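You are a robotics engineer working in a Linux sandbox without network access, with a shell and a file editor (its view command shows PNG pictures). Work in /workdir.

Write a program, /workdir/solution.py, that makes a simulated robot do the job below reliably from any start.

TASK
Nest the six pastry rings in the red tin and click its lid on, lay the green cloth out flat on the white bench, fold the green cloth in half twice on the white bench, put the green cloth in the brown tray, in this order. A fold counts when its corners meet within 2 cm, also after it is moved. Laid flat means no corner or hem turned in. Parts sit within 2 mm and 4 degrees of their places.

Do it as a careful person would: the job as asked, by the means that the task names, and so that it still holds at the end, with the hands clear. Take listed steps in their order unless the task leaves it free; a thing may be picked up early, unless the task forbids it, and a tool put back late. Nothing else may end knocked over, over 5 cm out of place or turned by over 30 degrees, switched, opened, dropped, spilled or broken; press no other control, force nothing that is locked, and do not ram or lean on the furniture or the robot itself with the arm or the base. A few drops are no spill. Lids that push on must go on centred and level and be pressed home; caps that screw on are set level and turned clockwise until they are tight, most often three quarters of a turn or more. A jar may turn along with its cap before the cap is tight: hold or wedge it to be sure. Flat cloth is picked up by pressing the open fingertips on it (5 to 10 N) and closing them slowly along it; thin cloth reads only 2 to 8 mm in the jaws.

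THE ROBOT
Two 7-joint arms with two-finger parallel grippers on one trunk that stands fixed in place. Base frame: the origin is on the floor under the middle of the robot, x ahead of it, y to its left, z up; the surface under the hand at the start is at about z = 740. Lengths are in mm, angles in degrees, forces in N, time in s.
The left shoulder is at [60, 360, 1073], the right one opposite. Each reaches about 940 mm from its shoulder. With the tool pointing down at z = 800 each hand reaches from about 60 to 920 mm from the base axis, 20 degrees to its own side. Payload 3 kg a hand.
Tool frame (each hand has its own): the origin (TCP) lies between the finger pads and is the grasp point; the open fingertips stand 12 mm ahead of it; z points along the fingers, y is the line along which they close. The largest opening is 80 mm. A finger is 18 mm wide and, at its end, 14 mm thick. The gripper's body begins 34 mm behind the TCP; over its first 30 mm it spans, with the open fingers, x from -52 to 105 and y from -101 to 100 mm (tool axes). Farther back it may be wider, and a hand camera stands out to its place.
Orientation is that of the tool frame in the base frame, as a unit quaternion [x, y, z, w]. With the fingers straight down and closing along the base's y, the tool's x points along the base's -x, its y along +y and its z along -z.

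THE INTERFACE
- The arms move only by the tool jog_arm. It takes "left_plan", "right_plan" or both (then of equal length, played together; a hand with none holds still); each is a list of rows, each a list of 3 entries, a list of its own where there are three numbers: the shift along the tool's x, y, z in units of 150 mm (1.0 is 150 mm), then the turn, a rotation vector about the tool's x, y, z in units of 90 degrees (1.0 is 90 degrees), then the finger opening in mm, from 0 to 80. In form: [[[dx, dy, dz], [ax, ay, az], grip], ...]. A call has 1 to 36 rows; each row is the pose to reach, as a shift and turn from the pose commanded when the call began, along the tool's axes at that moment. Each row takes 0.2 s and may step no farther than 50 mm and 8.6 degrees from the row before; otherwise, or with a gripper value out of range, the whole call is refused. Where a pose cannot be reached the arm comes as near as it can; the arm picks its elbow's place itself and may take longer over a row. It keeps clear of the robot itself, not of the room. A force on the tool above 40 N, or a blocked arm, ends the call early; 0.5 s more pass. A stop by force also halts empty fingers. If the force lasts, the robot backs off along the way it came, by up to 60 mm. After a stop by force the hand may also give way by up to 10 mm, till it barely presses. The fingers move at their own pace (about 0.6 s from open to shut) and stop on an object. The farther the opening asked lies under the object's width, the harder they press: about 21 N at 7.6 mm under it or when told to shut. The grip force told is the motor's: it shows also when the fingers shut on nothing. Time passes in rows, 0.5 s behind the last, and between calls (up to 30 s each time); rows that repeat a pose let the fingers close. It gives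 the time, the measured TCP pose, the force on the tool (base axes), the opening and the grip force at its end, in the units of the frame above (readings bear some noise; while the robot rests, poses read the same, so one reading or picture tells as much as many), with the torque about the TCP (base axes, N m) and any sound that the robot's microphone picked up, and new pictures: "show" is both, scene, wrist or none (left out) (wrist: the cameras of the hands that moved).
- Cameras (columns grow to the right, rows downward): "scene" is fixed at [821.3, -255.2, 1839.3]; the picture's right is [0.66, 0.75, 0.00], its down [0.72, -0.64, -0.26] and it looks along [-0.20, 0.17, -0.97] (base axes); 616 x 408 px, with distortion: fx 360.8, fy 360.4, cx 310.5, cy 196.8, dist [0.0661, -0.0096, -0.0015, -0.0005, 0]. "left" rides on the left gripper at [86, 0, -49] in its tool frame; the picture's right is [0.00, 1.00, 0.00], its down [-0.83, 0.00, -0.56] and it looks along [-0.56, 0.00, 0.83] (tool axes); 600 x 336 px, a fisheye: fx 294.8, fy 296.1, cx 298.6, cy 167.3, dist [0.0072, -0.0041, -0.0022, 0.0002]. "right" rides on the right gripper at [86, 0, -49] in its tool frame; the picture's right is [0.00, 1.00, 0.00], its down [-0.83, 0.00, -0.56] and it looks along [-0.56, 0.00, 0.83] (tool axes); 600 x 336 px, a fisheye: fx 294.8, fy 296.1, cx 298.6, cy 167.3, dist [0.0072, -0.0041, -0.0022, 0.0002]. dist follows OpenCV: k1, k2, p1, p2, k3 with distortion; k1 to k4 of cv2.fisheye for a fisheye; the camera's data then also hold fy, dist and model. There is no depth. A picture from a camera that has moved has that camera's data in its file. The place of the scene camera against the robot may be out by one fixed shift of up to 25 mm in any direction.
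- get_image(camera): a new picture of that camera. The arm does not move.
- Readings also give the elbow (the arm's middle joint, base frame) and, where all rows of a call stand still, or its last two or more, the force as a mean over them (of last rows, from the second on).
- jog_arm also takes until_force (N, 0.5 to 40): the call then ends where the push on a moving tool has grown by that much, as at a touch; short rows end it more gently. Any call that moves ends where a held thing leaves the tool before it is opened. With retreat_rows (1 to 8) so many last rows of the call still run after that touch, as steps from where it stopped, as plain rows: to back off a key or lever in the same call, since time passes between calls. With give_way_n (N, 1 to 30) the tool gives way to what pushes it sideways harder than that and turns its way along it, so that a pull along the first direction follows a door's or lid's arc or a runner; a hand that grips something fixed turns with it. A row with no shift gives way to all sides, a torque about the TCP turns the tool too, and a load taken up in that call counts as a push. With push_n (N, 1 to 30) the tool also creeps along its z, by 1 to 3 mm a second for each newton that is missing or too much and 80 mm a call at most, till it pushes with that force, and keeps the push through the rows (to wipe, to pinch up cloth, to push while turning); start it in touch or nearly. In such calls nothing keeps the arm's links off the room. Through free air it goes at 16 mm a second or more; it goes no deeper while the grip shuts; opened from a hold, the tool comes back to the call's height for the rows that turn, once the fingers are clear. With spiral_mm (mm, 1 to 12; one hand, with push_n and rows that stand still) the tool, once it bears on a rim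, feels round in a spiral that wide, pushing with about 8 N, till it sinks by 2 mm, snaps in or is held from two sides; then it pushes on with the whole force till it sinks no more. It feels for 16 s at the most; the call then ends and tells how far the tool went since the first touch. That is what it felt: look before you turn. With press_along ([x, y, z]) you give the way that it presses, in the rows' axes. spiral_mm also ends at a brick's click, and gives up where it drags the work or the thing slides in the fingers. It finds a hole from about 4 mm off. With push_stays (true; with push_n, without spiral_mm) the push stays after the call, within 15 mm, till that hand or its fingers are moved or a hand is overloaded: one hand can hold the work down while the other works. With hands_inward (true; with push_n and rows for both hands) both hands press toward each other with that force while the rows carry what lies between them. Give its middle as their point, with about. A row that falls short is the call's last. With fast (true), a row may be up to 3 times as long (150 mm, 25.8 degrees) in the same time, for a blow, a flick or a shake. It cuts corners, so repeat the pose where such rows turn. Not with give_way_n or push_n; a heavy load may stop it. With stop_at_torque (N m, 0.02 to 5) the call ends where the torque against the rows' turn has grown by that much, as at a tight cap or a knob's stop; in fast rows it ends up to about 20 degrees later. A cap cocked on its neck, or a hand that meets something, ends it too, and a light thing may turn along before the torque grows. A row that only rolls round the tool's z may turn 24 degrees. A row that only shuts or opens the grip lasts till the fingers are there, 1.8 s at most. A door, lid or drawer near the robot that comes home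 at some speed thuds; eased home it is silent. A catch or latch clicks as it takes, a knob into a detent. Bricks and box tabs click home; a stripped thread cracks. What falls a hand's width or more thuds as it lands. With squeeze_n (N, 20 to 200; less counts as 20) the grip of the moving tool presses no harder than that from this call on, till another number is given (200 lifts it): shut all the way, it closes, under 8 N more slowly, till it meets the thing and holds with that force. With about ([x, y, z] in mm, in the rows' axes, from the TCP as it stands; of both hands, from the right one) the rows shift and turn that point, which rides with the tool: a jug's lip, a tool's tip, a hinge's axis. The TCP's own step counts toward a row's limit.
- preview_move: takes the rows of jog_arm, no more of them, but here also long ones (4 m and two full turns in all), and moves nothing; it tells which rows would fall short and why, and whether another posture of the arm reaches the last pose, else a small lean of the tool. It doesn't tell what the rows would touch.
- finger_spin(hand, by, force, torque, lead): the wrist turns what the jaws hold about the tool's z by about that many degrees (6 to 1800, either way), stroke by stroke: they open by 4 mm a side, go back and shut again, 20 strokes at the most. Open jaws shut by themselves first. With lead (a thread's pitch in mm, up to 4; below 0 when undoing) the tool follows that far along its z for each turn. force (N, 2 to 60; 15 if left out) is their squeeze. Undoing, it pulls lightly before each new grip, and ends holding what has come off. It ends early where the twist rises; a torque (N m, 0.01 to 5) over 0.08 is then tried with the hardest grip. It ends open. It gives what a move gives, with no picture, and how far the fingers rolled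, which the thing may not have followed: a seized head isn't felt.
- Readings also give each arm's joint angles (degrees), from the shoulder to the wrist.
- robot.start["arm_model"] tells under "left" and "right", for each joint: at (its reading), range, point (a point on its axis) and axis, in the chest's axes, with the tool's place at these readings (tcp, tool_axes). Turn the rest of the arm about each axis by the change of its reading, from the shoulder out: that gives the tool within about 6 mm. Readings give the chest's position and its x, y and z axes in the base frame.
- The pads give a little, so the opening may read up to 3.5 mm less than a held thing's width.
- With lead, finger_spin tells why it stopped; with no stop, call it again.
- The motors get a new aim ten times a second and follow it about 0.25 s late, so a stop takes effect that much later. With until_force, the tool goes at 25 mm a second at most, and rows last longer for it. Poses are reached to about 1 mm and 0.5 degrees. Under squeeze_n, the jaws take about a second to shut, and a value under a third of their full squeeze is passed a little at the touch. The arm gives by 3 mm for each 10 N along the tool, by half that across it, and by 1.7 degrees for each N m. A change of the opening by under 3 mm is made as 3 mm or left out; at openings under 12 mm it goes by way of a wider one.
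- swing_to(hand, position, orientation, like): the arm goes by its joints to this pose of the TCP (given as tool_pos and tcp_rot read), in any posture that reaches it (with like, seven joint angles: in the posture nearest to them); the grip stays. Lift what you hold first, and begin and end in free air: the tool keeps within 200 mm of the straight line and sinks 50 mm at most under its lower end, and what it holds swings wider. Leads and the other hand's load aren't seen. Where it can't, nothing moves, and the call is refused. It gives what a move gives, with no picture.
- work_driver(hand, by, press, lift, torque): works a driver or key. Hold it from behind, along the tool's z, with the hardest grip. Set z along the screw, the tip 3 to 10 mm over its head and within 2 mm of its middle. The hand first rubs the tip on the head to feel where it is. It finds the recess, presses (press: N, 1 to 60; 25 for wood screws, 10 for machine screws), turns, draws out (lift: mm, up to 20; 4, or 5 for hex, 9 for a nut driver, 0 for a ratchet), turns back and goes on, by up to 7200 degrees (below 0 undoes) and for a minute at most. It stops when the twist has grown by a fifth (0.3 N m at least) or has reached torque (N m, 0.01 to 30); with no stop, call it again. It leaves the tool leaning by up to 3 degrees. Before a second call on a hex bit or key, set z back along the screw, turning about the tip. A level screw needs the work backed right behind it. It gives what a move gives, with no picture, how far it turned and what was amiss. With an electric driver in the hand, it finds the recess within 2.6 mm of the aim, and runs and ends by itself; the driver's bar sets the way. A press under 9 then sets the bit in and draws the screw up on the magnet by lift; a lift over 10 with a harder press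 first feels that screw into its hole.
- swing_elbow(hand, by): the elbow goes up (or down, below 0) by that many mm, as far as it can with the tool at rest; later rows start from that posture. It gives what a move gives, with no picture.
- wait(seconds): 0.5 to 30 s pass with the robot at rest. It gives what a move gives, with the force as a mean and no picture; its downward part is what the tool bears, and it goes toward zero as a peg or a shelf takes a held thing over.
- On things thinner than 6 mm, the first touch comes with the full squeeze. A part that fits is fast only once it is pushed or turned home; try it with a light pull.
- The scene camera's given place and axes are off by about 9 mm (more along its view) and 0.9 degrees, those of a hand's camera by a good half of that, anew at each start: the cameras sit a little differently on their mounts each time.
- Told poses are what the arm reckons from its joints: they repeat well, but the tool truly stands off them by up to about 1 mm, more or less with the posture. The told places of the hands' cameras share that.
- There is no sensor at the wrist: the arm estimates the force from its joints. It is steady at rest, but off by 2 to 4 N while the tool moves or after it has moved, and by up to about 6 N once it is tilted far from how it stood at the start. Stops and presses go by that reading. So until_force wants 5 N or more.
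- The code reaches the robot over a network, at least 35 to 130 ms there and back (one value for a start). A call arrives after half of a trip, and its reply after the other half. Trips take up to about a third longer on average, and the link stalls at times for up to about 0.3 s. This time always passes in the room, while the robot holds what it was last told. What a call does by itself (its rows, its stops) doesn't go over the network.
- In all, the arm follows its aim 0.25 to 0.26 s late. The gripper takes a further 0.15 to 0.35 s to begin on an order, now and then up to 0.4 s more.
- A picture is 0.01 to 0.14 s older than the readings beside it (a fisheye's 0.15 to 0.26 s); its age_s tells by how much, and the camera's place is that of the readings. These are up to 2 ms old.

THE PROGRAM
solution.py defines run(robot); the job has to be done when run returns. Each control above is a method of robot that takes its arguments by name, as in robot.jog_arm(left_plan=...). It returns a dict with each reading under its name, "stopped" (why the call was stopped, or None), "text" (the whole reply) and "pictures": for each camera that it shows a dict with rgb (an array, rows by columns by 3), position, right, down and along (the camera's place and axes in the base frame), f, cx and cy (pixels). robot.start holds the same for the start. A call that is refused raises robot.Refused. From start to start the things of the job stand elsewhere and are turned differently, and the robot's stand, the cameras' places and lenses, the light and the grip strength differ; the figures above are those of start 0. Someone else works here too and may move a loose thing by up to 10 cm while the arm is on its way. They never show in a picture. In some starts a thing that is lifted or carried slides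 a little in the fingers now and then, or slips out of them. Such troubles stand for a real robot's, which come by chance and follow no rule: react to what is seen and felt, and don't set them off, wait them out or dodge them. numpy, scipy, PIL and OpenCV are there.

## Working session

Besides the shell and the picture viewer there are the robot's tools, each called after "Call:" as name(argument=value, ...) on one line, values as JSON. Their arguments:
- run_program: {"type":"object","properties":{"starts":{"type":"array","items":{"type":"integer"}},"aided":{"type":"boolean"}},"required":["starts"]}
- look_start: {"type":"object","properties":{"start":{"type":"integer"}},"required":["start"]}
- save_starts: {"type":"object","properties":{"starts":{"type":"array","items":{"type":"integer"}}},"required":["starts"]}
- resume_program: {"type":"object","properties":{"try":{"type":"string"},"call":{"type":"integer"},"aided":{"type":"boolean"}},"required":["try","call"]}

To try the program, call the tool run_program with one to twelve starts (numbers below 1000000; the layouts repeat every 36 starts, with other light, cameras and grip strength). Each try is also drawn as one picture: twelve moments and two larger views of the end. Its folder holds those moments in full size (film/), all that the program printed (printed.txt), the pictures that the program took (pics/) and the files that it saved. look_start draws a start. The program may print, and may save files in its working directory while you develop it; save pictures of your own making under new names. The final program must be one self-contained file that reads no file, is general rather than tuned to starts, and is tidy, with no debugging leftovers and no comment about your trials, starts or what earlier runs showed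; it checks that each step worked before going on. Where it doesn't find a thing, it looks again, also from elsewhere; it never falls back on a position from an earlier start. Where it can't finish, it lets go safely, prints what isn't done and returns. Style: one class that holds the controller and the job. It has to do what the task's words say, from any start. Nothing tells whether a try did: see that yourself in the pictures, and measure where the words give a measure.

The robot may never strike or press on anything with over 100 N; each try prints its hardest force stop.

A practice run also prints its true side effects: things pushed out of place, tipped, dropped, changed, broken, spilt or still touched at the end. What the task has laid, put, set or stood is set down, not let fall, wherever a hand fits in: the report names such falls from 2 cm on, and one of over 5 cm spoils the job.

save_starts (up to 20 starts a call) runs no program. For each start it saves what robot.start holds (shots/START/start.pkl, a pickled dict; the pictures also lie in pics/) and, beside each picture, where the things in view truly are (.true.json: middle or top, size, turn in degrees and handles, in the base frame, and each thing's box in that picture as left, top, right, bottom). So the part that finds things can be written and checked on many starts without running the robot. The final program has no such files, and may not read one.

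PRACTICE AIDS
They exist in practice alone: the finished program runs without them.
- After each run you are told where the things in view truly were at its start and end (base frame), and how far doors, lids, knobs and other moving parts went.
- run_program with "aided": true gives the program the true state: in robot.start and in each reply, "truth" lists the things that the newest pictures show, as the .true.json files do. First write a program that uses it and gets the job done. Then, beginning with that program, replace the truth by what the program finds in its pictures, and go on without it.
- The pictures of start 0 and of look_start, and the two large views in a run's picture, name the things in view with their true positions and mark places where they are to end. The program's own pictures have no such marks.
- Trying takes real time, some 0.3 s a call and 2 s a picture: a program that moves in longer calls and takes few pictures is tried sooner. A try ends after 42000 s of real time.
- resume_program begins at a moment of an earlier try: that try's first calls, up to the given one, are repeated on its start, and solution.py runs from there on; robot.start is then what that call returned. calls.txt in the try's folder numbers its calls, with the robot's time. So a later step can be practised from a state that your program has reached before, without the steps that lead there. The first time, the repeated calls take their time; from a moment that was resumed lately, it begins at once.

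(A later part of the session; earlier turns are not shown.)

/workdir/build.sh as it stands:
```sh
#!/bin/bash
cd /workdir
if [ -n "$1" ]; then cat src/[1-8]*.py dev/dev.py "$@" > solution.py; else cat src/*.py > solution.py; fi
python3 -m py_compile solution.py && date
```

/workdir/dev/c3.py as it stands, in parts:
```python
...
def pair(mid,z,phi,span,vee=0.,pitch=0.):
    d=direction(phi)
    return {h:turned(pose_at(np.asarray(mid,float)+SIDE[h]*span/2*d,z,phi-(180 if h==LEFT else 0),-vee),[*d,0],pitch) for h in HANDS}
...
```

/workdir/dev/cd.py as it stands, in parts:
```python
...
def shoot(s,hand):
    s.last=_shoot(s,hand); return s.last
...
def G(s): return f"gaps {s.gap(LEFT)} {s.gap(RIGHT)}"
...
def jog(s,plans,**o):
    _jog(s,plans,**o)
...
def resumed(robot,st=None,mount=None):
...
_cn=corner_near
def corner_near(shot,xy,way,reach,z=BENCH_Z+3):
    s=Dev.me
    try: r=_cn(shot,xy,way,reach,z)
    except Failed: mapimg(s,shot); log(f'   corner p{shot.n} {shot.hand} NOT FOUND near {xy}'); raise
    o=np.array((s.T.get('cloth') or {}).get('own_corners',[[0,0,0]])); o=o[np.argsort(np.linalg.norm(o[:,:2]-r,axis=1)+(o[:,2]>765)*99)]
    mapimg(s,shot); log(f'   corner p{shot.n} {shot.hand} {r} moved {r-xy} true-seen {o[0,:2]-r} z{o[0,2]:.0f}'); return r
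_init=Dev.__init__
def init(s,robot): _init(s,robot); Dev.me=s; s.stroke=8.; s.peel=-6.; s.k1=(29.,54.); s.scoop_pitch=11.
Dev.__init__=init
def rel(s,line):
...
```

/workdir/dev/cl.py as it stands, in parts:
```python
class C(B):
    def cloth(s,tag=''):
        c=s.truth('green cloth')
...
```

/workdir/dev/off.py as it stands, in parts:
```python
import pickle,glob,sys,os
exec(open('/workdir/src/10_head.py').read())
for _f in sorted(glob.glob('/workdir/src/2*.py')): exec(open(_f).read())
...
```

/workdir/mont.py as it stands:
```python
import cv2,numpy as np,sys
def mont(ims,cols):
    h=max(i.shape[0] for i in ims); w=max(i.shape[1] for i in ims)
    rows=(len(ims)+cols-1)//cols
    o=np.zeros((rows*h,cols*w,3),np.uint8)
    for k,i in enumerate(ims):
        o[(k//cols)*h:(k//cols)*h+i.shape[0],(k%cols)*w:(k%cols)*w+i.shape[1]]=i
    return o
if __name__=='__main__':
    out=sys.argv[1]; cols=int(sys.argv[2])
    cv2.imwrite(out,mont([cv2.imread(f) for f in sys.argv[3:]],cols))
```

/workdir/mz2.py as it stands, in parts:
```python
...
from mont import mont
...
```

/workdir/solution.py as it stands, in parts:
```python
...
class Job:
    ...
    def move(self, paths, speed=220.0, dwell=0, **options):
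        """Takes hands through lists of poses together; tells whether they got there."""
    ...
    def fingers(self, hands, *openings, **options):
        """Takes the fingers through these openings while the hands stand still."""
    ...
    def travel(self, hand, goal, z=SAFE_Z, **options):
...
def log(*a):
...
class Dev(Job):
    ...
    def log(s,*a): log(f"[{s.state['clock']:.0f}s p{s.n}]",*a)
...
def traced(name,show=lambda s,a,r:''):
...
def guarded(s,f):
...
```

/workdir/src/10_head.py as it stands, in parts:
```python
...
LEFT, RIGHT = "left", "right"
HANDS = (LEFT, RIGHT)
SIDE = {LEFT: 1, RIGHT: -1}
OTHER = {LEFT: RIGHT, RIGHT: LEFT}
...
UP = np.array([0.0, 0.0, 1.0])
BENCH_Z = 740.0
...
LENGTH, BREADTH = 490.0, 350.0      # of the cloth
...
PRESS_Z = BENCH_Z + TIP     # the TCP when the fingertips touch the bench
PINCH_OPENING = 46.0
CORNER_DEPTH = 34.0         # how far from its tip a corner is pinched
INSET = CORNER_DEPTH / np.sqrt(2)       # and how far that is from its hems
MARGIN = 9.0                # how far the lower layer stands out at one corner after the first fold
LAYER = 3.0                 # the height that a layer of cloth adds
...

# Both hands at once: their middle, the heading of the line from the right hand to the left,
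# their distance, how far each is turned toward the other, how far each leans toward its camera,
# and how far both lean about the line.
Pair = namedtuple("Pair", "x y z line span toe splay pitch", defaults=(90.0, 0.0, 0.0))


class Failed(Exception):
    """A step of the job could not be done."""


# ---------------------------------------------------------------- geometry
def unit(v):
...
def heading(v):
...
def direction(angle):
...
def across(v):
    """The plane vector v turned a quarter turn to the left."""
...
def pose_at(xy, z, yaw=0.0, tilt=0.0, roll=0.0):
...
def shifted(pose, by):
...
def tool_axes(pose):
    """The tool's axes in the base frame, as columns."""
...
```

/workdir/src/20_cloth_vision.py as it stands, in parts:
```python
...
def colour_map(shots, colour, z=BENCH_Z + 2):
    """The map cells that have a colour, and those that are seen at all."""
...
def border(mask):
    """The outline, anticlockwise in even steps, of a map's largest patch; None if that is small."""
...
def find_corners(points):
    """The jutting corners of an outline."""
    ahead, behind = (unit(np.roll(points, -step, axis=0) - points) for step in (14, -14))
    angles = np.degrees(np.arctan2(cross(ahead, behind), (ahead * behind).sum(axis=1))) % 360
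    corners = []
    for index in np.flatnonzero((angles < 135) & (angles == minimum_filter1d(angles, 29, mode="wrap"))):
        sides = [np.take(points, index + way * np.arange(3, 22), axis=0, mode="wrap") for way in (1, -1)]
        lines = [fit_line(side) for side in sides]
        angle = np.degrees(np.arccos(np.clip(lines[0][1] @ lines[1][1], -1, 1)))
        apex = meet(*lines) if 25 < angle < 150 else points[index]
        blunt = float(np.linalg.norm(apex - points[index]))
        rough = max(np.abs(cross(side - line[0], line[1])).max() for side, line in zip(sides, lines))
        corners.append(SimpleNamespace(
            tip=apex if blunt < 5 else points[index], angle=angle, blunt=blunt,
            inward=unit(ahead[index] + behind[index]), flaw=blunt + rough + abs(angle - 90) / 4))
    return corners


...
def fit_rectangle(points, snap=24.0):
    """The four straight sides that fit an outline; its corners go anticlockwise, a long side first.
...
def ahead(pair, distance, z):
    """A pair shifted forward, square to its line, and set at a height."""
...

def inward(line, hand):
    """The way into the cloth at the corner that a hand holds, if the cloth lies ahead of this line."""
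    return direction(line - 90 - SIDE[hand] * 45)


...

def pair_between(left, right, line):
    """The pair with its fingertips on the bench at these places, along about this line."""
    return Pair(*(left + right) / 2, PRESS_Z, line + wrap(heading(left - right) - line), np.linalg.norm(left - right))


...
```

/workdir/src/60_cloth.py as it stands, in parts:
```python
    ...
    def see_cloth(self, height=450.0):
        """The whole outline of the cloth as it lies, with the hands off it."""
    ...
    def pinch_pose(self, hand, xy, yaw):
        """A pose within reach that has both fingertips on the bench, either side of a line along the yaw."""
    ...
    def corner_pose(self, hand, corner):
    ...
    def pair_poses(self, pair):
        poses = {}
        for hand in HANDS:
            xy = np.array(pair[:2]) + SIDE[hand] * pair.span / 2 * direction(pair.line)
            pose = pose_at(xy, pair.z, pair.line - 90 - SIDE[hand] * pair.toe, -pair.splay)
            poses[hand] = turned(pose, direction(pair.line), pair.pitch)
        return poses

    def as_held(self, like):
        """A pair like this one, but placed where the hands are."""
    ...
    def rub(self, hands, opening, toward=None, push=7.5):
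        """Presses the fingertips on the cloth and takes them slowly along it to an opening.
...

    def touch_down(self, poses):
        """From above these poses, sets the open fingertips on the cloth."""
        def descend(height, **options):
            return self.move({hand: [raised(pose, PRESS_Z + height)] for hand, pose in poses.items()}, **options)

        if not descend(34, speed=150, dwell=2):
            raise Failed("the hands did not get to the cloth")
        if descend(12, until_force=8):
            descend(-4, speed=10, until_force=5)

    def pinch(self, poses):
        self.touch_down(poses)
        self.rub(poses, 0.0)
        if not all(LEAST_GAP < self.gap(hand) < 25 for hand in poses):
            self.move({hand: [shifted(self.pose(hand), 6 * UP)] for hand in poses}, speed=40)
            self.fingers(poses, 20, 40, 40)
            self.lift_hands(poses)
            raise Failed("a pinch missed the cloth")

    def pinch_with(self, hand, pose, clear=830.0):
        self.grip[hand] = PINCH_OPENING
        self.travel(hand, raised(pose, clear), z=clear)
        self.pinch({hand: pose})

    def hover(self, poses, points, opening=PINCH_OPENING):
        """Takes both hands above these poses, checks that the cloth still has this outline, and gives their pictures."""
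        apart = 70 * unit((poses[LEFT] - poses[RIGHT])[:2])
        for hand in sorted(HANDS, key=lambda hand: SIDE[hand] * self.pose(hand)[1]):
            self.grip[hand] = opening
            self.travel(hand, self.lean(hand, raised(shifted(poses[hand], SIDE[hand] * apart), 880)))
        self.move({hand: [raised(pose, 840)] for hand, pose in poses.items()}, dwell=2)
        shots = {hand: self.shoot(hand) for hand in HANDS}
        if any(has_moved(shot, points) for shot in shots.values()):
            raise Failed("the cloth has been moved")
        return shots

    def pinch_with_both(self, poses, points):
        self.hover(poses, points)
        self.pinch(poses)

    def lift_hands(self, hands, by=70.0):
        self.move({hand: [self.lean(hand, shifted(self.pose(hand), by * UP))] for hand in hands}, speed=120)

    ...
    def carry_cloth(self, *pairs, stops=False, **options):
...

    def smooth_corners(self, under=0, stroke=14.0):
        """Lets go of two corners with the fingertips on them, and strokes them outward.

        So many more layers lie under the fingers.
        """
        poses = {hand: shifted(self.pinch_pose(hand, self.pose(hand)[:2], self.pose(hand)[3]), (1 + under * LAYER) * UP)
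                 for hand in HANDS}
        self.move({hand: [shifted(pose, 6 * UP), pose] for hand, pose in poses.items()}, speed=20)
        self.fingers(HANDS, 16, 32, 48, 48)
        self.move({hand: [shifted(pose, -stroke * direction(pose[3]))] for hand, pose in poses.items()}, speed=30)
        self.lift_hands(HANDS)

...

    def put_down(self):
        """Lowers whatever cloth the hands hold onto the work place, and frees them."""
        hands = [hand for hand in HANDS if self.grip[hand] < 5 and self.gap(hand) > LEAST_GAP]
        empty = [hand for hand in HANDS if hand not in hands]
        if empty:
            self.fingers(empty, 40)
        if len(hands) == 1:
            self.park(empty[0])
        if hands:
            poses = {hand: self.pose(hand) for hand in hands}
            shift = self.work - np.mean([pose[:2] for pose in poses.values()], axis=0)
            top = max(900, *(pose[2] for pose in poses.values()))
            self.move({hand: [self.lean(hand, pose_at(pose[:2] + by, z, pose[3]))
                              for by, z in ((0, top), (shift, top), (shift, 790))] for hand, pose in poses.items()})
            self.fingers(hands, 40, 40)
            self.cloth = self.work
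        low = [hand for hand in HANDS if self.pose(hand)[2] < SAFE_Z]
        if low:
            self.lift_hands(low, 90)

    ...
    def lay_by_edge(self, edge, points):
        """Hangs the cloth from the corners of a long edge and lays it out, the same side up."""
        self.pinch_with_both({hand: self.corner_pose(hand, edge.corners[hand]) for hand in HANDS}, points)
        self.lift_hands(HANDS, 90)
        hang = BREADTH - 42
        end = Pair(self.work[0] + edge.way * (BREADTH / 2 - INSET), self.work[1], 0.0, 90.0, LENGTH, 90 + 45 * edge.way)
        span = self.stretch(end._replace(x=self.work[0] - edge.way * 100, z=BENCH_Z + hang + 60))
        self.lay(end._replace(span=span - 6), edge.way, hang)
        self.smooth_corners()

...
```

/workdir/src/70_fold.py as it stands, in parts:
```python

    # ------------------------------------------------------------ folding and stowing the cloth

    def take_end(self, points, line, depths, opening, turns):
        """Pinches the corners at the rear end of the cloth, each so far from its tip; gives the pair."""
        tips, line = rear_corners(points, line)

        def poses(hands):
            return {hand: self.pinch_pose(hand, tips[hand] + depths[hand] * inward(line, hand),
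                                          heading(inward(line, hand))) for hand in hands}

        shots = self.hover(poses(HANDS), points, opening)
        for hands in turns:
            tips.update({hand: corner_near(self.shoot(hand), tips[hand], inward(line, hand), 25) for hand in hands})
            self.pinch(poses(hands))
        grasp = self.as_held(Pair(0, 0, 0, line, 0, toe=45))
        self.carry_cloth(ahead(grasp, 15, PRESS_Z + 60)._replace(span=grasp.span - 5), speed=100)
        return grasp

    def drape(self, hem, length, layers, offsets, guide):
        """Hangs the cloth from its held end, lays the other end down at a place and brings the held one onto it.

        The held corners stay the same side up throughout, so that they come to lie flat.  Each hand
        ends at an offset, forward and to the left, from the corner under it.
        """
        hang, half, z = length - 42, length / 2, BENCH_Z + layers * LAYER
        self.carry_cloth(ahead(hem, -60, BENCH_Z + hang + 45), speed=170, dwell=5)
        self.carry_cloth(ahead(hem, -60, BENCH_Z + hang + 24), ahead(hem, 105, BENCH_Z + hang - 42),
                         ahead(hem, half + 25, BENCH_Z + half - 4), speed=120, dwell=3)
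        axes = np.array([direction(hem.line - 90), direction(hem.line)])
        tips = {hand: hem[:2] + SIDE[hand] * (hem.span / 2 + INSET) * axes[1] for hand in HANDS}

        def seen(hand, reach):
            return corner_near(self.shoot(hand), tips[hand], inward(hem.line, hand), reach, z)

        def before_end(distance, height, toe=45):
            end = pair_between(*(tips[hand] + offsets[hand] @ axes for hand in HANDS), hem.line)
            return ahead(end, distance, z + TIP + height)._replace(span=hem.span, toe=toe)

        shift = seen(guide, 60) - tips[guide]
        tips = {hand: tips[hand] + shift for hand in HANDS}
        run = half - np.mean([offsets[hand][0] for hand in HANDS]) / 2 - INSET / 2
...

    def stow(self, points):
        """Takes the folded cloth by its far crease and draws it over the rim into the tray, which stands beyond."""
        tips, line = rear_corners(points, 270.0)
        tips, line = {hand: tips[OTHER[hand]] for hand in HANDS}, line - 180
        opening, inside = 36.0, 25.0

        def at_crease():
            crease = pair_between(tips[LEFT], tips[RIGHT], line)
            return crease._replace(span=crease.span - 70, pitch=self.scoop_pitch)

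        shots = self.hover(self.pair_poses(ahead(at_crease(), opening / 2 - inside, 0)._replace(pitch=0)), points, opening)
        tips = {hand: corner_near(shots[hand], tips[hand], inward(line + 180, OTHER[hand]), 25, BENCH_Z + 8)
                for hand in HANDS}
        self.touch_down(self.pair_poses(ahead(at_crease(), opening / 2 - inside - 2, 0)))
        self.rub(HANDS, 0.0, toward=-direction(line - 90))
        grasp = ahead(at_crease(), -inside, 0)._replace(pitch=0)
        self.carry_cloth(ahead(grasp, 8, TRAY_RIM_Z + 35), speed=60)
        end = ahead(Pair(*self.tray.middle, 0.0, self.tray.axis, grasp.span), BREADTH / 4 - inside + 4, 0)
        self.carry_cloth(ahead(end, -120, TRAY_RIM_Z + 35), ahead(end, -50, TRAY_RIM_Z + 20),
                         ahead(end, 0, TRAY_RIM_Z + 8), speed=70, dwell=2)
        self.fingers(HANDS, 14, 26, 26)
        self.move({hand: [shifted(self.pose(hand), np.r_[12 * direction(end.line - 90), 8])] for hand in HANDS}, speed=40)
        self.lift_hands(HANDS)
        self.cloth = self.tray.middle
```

Call:
resume_program(try="059_start27", call=421, aided=true)

```text
start 27: the program ran to its end; ended at 832 s after 45 calls; force stops 0; side effects: none; picture: runs/063_start27/film.png
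truly, at the start (base frame, mm): red tin middle [520.0, 266.0, 750.0], turned -20.0 degrees; purple pastry ring middle [623.0, 287.0, 755.0], turned 5.0 degrees; green pastry ring middle [376.0, 263.0, 755.0], turned -68.0 degrees; yellow pastry ring middle [446.0, 399.0, 755.0], turned -130.0 degrees; orange pastry ring middle [666.0, 416.0, 755.0], turned 42.0 degrees; pink pastry ring middle [537.0, 479.0, 755.0], turned 57.0 degrees; teal pastry ring middle [602.0, 146.0, 755.0], turned 48.0 degrees; red tin lid middle [747.0, 204.0, 764.0], turned -171.0 degrees; green cloth middle [585.0, -75.0, 760.0], its own corners [[497.0, 20.0, 741.0], [618.0, -23.0, 741.0], [642.0, -65.0, 760.0], [501.0, -171.0, 742.0]], 22% lying open; white bench top [660.0, -10.0, 740.0], turned -90.0 degrees; shift tray top [520.0, -410.0, 744.0], turned -90.0 degrees; brown tray middle [520.0, -410.0, 755.0], turned -90.0 degrees
truly, at the end (base frame, mm): red tin middle [523.0, 465.0, 750.0], turned -26.0 degrees; red tin lid middle [523.0, 465.0, 774.0], turned -176.0 degrees; green cloth middle [610.0, 195.0, 747.0], its own corners [[641.0, 385.0, 750.0], [417.0, 157.0, 741.0], [430.0, 147.0, 750.0], [637.0, 383.0, 763.0]], 40% lying open; white bench top [660.0, -10.0, 740.0], turned -90.0 degrees; shift tray top [520.0, -410.0, 744.0], turned -90.0 degrees; brown tray middle [520.0, -410.0, 755.0], turned -90.0 degrees
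```

```bash
cd /workdir; grep -v '^\[' runs/063_start27/log.txt | cut -c1-220; sed -i 's/fx=1.7,fy=1.7/fx=1.3,fy=1.3/; s/im\[176:336,170:450\]/im[146:336,170:450]/' mz2.py; python3 mz2.py 063 4 $(grep -o ' p[0-9]* low' runs/063_start27/log.txt | tr -dc '0-9\n')
```

```text
TRIAL [1, 2] depth 46 op 80.0
  before gap 80.1 z 1104.8  low/top (in,lat,z) [[0, 0, 741], [16, -1, 747]]
  to 40 gap 38.9 z 755.3 p5 low/top (in,lat,z) [[11, -18, 741], [17, -9, 767]]
  to 0 gap 4.0 z 755.4 p7 low/top (in,lat,z) [[7, -13, 756], [18, -6, 775]]
  lifted gap 3.7 z 871.6 p9 low/top (in,lat,z) [[57, -12, 873], [69, -6, 891]]
  down gap 3.7 z 755.6  low/top (in,lat,z) [[8, -13, 756], [19, -7, 775]]
  free gap 79.6 z 799.0 p12 low/top (in,lat,z) [[-1, 0, 741], [12, -7, 746]]
TRIAL [0, 3] depth 44 op 80.0
  before gap 79.6 z 799.0  low/top (in,lat,z) [[0, 0, 742], [1, 10, 751]]
  to 40 gap 38.7 z 755.4 p16 low/top (in,lat,z) [[3, -6, 752], [21, 12, 778]]
  to 0 gap 4.0 z 755.7 p18 low/top (in,lat,z) [[1, 3, 753], [27, -7, 780]]
  lifted gap 4.0 z 871.6 p20 low/top (in,lat,z) [[50, -1, 864], [76, -8, 896]]
  down gap 4.0 z 756.5  low/top (in,lat,z) [[1, 3, 752], [27, -6, 781]]
  free gap 80.1 z 798.7 p23 low/top (in,lat,z) [[0, 15, 750], [2, 11, 763]]
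```

View /workdir/view/a.png

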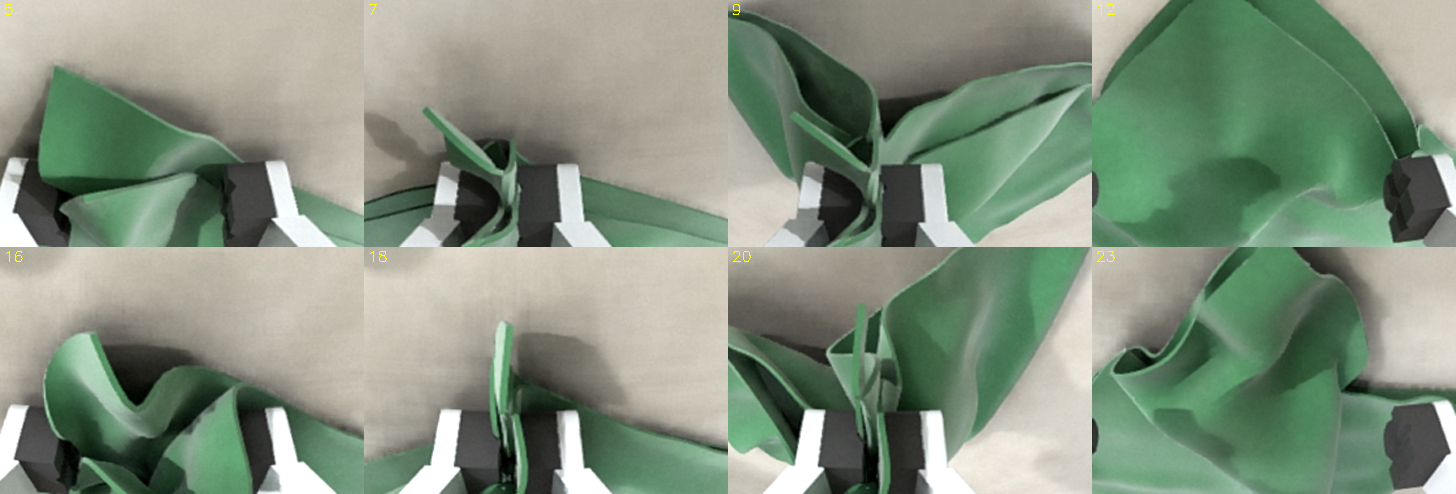

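```bash
cd /workdir
python3 - <<'E'
p='/workdir/src/10_head.py'; s=open(p).read()
a=s.index('# Both hands at once'); b=s.index('class Failed')
s=s[:a]+'''# Both hands at once: their middle, the heading of the line from the right hand to the left,
# their distance, how far each is turned toward the other, and how far both lean about the line.
Pair = namedtuple("Pair", "x y z line span left_toe right_toe pitch", defaults=(90.0, 90.0, 0.0))

# How a corner is pinched: how far the hand is turned toward the other, and how far its fingers open.
Grip = namedtuple("Grip", "toe opening")
ONE_LAYER, TWO_LAYERS, CREASE_END = Grip(45.0, 46.0), Grip(45.0, 80.0), Grip(90.0, 48.0)


'''+s[b:]
s=s.replace("MARGIN = 9.0 ","MARGIN = 6.0 ").replace("PINCH_OPENING = 46.0\n","")
open(p,'w').write(s)

p='/workdir/src/20_cloth_vision.py'; s=open(p).read()
a=s.index('def inward'); b=s.index('def pair_between')
s=s[:a]+'''def inward(line, hand, toe=45.0):
    """The way into the cloth from the corner that a hand holds, if the cloth lies ahead of this line."""
    return direction(line - 90 - SIDE[hand] * toe)


def rear_corners(points, line):
    """The corners of a rectangle's rear side, which runs along about this line, and that side's heading."""
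    corners = fit_rectangle(points).corners
    tips = {hand: corners[np.argmin(corners @ inward(line, hand))] for hand in HANDS}
    return tips, pair_between(tips[LEFT], tips[RIGHT], line).line


def corner_near(shot, xy, way, reach, z=BENCH_Z + 2):
    """The corner of the cloth that lies near a place and leads about this way into the cloth."""
    points = border(colour_map([shot], "cloth", z)[0])
    corners = [corner for corner in ([] if points is None else find_corners(points))
               if corner.inward @ way > 0.85 and np.linalg.norm(corner.tip - xy) < reach]
    if not corners:
        raise Failed("a corner of the cloth is not where it should be")
    return min(corners, key=lambda corner: np.linalg.norm(corner.tip - xy))


def pinch_place(corner, line, hand, grip):
    """Where to pinch a corner so that the fingers stand on its hems."""
    if grip is CREASE_END:
        return corner.tip + CORNER_DEPTH * direction(line - 90) - SIDE[hand] * 14 * direction(line)
    way, depths = inward(line, hand), np.arange(24.0, 60.0)
    hems = [np.interp(depths, (hem - corner.tip) @ way, (hem - corner.tip) @ across(way)) for hem in corner.hems]
    index = np.argmin(np.abs(np.abs(hems[0] - hems[1]) - max(2 * CORNER_DEPTH, grip.opening + 16)))
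    return corner.tip + depths[index] * way + (hems[0][index] + hems[1][index]) / 2 * across(way)


'''+s[b:]
s=s.replace('''            tip=apex if blunt < 5 else points[index], angle=angle, blunt=blunt,
''','''            tip=apex if blunt < 5 else points[index], angle=angle, blunt=blunt,
            hems=[np.take(points, index + way * np.arange(44), axis=0, mode="wrap") for way in (1, -1)],
''')
open(p,'w').write(s)

p='/workdir/src/60_cloth.py'; s=open(p).read()
s=s.replace('''        for hand in HANDS:
            xy = np.array(pair[:2]) + SIDE[hand] * pair.span / 2 * direction(pair.line)
            pose = pose_at(xy, pair.z, pair.line - 90 - SIDE[hand] * pair.toe, -pair.splay)
''','''        for hand, toe in ((LEFT, pair.left_toe), (RIGHT, pair.right_toe)):
            xy = np.array(pair[:2]) + SIDE[hand] * pair.span / 2 * direction(pair.line)
            pose = pose_at(xy, pair.z, pair.line - 90 - SIDE[hand] * toe)
''')
a=s.index('    def rub'); b=s.index('    def touch_down')
s=s[:a]+'''    def rub(self, openings, ways=None):
        """Presses the fingertips on the cloth and takes them slowly along it to these openings.

        Given a level direction for each, the hands follow it by half of what their fingers close,
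        so that the rest of the cloth stays where it is.
        """
        def plan(hand):
            now = min(self.gap(hand), 80)
            gaps = [self.grip[hand]] * 3 + [*np.linspace(now, openings[hand], count)] + [openings[hand]] * 2
            way = np.r_[ways[hand] if ways else (0, 0), 0] @ tool_axes(self.pose(hand)) / 300
            return [[(way * (max(now, 4) - max(before, 4))).tolist(), [0, 0, 0], float(gap)]
                    for before, gap in zip([now] * 4 + gaps[3:], gaps)]

        for _ in range(4):
            count = 2 + int(max(abs(self.gap(hand) - openings[hand]) for hand in openings) / (4 if ways else 9))
            self.jog({hand: plan(hand) for hand in openings}, push_n=7.5)
            if not self.state["stopped"]:
                break
            self.grip.update({hand: min(self.gap(hand), 80) for hand in openings})
        self.grip.update(openings)

'''+s[b:]
s=s.replace('''    def pinch(self, poses):
        self.touch_down(poses)
        self.rub(poses, 0.0)''','''    def pinch(self, poses, ways=None):
        self.touch_down(poses)
        self.rub({hand: 0.0 for hand in poses}, ways)''')
s=s.replace("self.grip[hand] = PINCH_OPENING","self.grip[hand] = ONE_LAYER.opening")
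s=s.replace("def hover(self, poses, points, opening=PINCH_OPENING):","def hover(self, poses, points, openings):").replace("            self.grip[hand] = opening\n            self.travel(hand, self.lean","            self.grip[hand] = openings[hand]\n            self.travel(hand, self.lean")
a=s.index('    def pinch_with_both'); b=s.index('    def lift_hands')
s=s[:a]+s[b:]
s=s.replace('''        self.pinch_with_both({hand: self.corner_pose(hand, edge.corners[hand]) for hand in HANDS}, points)
''','''        poses = {hand: self.corner_pose(hand, edge.corners[hand]) for hand in HANDS}
        self.hover(poses, points, dict.fromkeys(HANDS, ONE_LAYER.opening))
        self.pinch(poses)
''')
s=s.replace('''        end = Pair(self.work[0] + edge.way * (BREADTH / 2 - INSET), self.work[1], 0.0, 90.0, LENGTH, 90 + 45 * edge.way)
''','''        toe = 90 + 45 * edge.way
        end = Pair(self.work[0] + edge.way * (BREADTH / 2 - INSET), self.work[1], 0.0, 90.0, LENGTH, toe, toe)
''')
a=s.index('    def smooth_corners'); b=s.index('    def put_down')
s=s[:a]+'''    def smooth_corners(self):
        """Lets go of two corners with the fingertips on them, and strokes them outward."""
        poses = {hand: shifted(self.pinch_pose(hand, self.pose(hand)[:2], self.pose(hand)[3]), UP) for hand in HANDS}
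        self.move({hand: [shifted(pose, 6 * UP), pose] for hand, pose in poses.items()}, speed=20)
        self.fingers(HANDS, 16, 32, 48, 48)
        self.move({hand: [shifted(pose, -14 * direction(pose[3]))] for hand, pose in poses.items()}, speed=30)
        self.lift_hands(HANDS)

'''+s[b:]
open(p,'w').write(s)

p='/workdir/src/70_fold.py'; old=open(p).read()
s='''
    # ------------------------------------------------------------ folding and stowing the cloth

    def take_end(self, points, line, grips):
        """Pinches the corners at the rear end of the cloth; gives how far forward and to the left of each its hand is."""
        tips, line = rear_corners(points, line)
        yaws = {hand: heading(inward(line, hand, grips[hand].toe)) for hand in HANDS}
        shots = self.hover({hand: self.pinch_pose(hand, tips[hand] + 40 * inward(line, hand), yaws[hand])
                            for hand in HANDS}, points, {hand: grips[hand].opening for hand in HANDS})
        corners = {hand: corner_near(shots[hand], tips[hand], inward(line, hand), 25) for hand in HANDS}
        self.pinch({hand: self.pinch_pose(hand, pinch_place(corners[hand], line, hand, grips[hand]), yaws[hand])
                    for hand in HANDS}, {hand: inward(line, hand, 90 - grips[hand].toe) for hand in HANDS})
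        axes = np.array([direction(line - 90), direction(line)])
        holds = {hand: axes @ (self.pose(hand)[:2] - corners[hand].tip) for hand in HANDS}
        grasp = self.as_held(Pair(0, 0, 0, line, 0, grips[LEFT].toe, grips[RIGHT].toe))
        self.carry_cloth(ahead(grasp, 15, PRESS_Z + 60), speed=100)
        return holds

    def fold(self, points, line, hem, length, grips, shifts, guide):
        """Hangs the cloth from one end, lays the other end down at a place and brings the held one onto it.

        The held corners stay the same side up throughout, so that they come to lie flat.  Each is
        shifted, forward and to the left, against the corner under it.  The guide's corner counts most.
        """
        holds = self.take_end(points, line, grips)
        span, inset = self.as_held(hem).span, np.mean([holds[hand][0] for hand in HANDS])
        hem, hang, half = hem._replace(span=span), length - inset, length / 2
        self.carry_cloth(ahead(hem, -60, BENCH_Z + hang + 45), speed=170, dwell=5)
        self.carry_cloth(ahead(hem, -60, BENCH_Z + hang + 22), ahead(hem, 105, BENCH_Z + hang - 45),
                         ahead(hem, half + 25, BENCH_Z + hang - half + 35), speed=120, dwell=3)
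        axes = np.array([direction(hem.line - 90), direction(hem.line)])
        tips = {hand: hem[:2] + (SIDE[hand] * span / 2 - holds[hand][1]) * axes[1] for hand in HANDS}

        def seen(hand, reach):
            return corner_near(self.shoot(hand), tips[hand], inward(hem.line, hand), reach, BENCH_Z + 3).tip

        def before_end(distance, height, turned_in=0.0):
            places = {hand: tips[hand] + (holds[hand] + shifts[hand]) @ axes for hand in HANDS}
            apart = places[OTHER[guide]] - places[guide]
            places[OTHER[guide]] = places[guide] + unit(apart) * min(np.linalg.norm(apart), span + 1)
            left, right = (grips[hand].toe + turned_in * (90 - grips[hand].toe) for hand in HANDS)
            end = pair_between(places[LEFT], places[RIGHT], hem.line)._replace(left_toe=left, right_toe=right)
            return ahead(end, distance, PRESS_Z + LAYER + height)

        error, run = seen(guide, 60) - tips[guide], half - inset - 5
        tips = {hand: tips[hand] + error for hand in HANDS}
        self.carry_cloth(before_end(run, run + self.peel, 1.0), before_end(run / 2, run / 2 + self.peel / 2, 0.5),
                         before_end(22, 28), speed=100, dwell=3)
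        tips = {hand: seen(hand, 30) for hand in HANDS}
        self.carry_cloth(before_end(0, 6), speed=50, dwell=1)
        self.cloth = np.array(ahead(hem, half / 2, 0)[:2])
        self.rub({hand: grips[hand].opening for hand in HANDS},
                 {hand: inward(hem.line, hand, 90 - grips[hand].toe) for hand in HANDS})
        self.lift_hands(HANDS)

    def fold_first(self, points):
        """Folds the flat cloth by its left end, and lays it aslant so that both hands can take it again.

        At the corner that is taken next, the lower layer is left a margin for the fingers to stand on.
        """
        hem = Pair(max(self.near_edge + 142, 560), min(self.left_edge - 330, 230), 0.0, 45.0, 0.0)
        self.fold(points, 0.0, hem, LENGTH, {LEFT: ONE_LAYER, RIGHT: ONE_LAYER},
                  {LEFT: [0, MARGIN], RIGHT: [MARGIN, MARGIN]}, RIGHT)

    def fold_second(self, points):
        """Folds the halved cloth by its nearer end, and lays it with its crease away from the robot."""
        hem = Pair(max(self.near_edge + 18, 400), 0.0, 0.0, 90.0, 0.0)
        self.fold(points, 135.0, hem, BREADTH, {LEFT: TWO_LAYERS, RIGHT: CREASE_END},
                  {LEFT: [-2, 2], RIGHT: [0, 0]}, LEFT)

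'''+old[old.index('    def stow'):]
s=s.replace("points, opening)\n        tips = {hand: corner_near(shots[hand], tips[hand], inward(line + 180, OTHER[hand]), 25, BENCH_Z + 8)\n","points,\n                           dict.fromkeys(HANDS, opening))\n        tips = {hand: corner_near(shots[hand], tips[hand], inward(line + 180, OTHER[hand]), 25, BENCH_Z + 8).tip\n")
s=s.replace('''        self.touch_down(self.pair_poses(ahead(at_crease(), opening / 2 - inside - 2, 0)))
        self.rub(HANDS, 0.0, toward=-direction(line - 90))
''','''        self.pinch(self.pair_poses(ahead(at_crease(), opening / 2 - inside - 2, 0)),
                   dict.fromkeys(HANDS, -direction(line - 90)))
''')
open(p,'w').write(s)
p='/workdir/dev/cd.py'; s=open(p).read()
s=s.replace("s.peel=-6.","s.peel=12.").replace("z=BENCH_Z+3):","z=BENCH_Z+2):")
s=s.replace("    o=np.array((s.T.get('cloth')","    c=r; r=c.tip\n    o=np.array((s.T.get('cloth')").replace("z{o[0,2]:.0f}'); return r","z{o[0,2]:.0f} a{c.angle:.0f}'); return c")
s+='''traced('take_end',lambda s,a,r:f"{r[LEFT]} {r[RIGHT]} {G(s)}")
'''
open(p,'w').write(s)
E
cat > dev/c4.py <<'E'
def exp(s):
    pts=s.see_cloth(); s.verbose=1
    s.fold_first(pts)
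    pts=s.see_cloth(); s.log('MARK fold1',rel(s,45))
    s.fold_second(pts)
    pts=s.see_cloth(); s.log('MARK fold2',rel(s,90))
def run(robot):
    s=resumed(robot,27); guarded(s,lambda:exp(s))
E
./build.sh dev/cd.py dev/c4.py; grep -n "PINCH_OPENING\|\.toe\|splay" solution.py | grep -v "grips\["
```

```text
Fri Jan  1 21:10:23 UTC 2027
```

Call:
resume_program(try="056_start27", call=385, aided=true)

```text
start 27: the program ran to its end; ended at 799 s after 50 calls; force stops 0; side effects: dough cloth is still touched; picture: runs/064_start27/film.png
truly, at the start (base frame, mm): red tin middle [520.0, 266.0, 750.0], turned -20.0 degrees; purple pastry ring middle [623.0, 287.0, 755.0], turned 5.0 degrees; green pastry ring middle [376.0, 263.0, 755.0], turned -68.0 degrees; yellow pastry ring middle [446.0, 399.0, 755.0], turned -130.0 degrees; orange pastry ring middle [666.0, 416.0, 755.0], turned 42.0 degrees; pink pastry ring middle [537.0, 479.0, 755.0], turned 57.0 degrees; teal pastry ring middle [602.0, 146.0, 755.0], turned 48.0 degrees; red tin lid middle [747.0, 204.0, 764.0], turned -171.0 degrees; green cloth middle [585.0, -75.0, 760.0], its own corners [[497.0, 20.0, 741.0], [618.0, -23.0, 741.0], [642.0, -65.0, 760.0], [501.0, -171.0, 742.0]], 22% lying open; white bench top [660.0, -10.0, 740.0], turned -90.0 degrees; shift tray top [520.0, -410.0, 744.0], turned -90.0 degrees; brown tray middle [520.0, -410.0, 755.0], turned -90.0 degrees
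truly, at the end (base frame, mm): red tin middle [523.0, 465.0, 750.0], turned -26.0 degrees; red tin lid middle [523.0, 465.0, 774.0], turned -176.0 degrees; green cloth middle [537.0, 26.0, 752.0], its own corners [[431.0, 78.0, 750.0], [504.0, 135.0, 786.0], [498.0, 113.0, 790.0], [438.0, 159.0, 741.0]], 28% lying open; white bench top [660.0, -10.0, 740.0], turned -90.0 degrees; shift tray top [520.0, -410.0, 744.0], turned -90.0 degrees; brown tray middle [520.0, -410.0, 755.0], turned -90.0 degrees
FAILED a corner of the cloth is not where it should be
```

```bash
cd /workdir; tail -n +4 runs/064_start27/log.txt | cut -c1-200
```

```text
   corner p3 left [768.9 298.2] moved [ 0.8 -2.7] true-seen [0.1 2.8] z744 a97
   corner p4 right [417.1 303.5] moved [-0.  -2.2] true-seen [-1.1  2.5] z746 a98
[726s p4] pinch left [ 734.   263.3  754.9 -135.8    0.4    0.2] Fz 7 gap 2.4 right [455.8 271.8 753.9 -45.8  -0.2   0.1] Fz 8 gap 2.6
[728s p5]   carry [594.4 252.6 812.   -1.8 278.3] gaps 2.4 2.6 own [[761,-186,742],[409,-179,748],[430,271,798],[745,268,812]] nn 352 all 567 open 0.89 top 812
[728s p5] take_end [ 35.4 -34.4] [31.1 39.1] gaps 2.4 2.6
[735s p6]   carry [ 517.6  272.4 1241.7   45.   276.9] gaps 2.4 2.6 own [[662,395,802],[406,171,780],[411,147,1236],[627,390,1245]] nn 341 all 559 open 0.09 top 1245
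[740s p7]   carry [750.9  39.1 986.7  45.  276.9] gaps 2.4 2.6 own [[709,369,744],[453,129,741],[645,-85,980],[862,157,991]] nn 351 all 516 open 0.58 top 991
   corner p8 right [456.3 129.5] moved [21.9 25. ] true-seen [-3.3 -0.5] z741 a95
[745s p9]   carry [627.4 218.2 783.   45.4 276.9] gaps 2.4 2.6 own [[702,375,747],[465,115,741],[503,104,776],[721,342,786]] nn 55 all 352 open 0.51 top 786
   corner p10 left [699.7 371.7] moved [-4.4 -5.5] true-seen [2.3 3.3] z747 a104
   corner p11 right [467.7 115.2] moved [ 11.3 -14.3] true-seen [-2.7 -0.2] z741 a94
[747s p12]   carry [615.2 223.7 761.   49.  272.6] gaps 2.4 2.6 own [[700,376,744],[465,115,741],[499,106,755],[698,350,764]] nn 38 all 351 open 0.5 top 771
[754s p12] fold_first 
[762s p13] cloth_outline area 89 (459,117 a96 b1) (641,-44 a94 b3) (878,227 a81 b5) (696,381 a94 b4)
      mid [668.6 170.3] ax 49 L [360.5 354.6] B [238.7 243.3] rough 9 blunt 4
      own [[693,379,743],[455,116,741],[476,114,749],[698,368,754]] nn 23 all 355 open 0.51 top 759
[762s p14] MARK fold1 (v,u,z) [[0,0,743],[18,-354,741],[34,-341,749],[11,-4,754]] nn 23 all 355
   corner p15 left [457.4 117. ] moved [-2.  0.] true-seen [-2.4 -1. ] z741 a95
   corner p16 right [638.9 -45. ] moved [-2.5 -0.5] true-seen [-162.9  159. ] z749 a91
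[784s p16]   ! the right forearm leant on something, up to 20 N
[784s p16] pinch left [540.3 123.9 755.3   3.8  -0.2  -0.4] Fz 8 gap 4.2 right [668.9   1.6 754.8 137.7   0.1   0.2] Fz 6 gap 2.9
[785s p16]   ! the left wrist leant on something, up to 26 N
[785s p17]   carry [614.9  73.6 812.  136.4 177.5] gaps 4.2 2.9 own [[679,371,742],[515,137,821],[528,122,815],[690,362,752]] nn 21 all 300 open 0.41 top 829
[785s p17] take_end [ 60.2 -57.5] [54.8  8.5] gaps 4.2 2.9
[791s p17]   ! the left wrist leant on something, up to 20 N
[791s p18]   carry [ 340.     0.  1077.5   90.   176.8] gaps 4.0 2.6 own [[298,81,800],[347,125,1079],[331,115,1085],[308,115,801]] nn 35 all 289 open 0.1 top 1097
[796s p19]   carry [600.    0.  892.5  90.  176.8] gaps 4.0 2.6 own [[430,78,751],[608,126,894],[591,115,900],[439,159,741]] nn 82 all 233 open 0.27 top 912
   corner p20 left [444.3 157.3] moved [44.3 11.4] true-seen [-5.3  1.7] z741 a100
[799s p21]   carry [522.8  12.5 783.   88.9 177.8] gaps 4.0 2.6 own [[431,78,750],[504,135,786],[498,113,790],[438,159,741]] nn 82 all 99 open 0.28 top 803
   corner p22 left NOT FOUND near [444.3 157.3]
[799s p22] fold_second FAILED a corner of the cloth is not where it should be
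[799s p22] FAILED a corner of the cloth is not where it should be
[799s p22] END real 337
```

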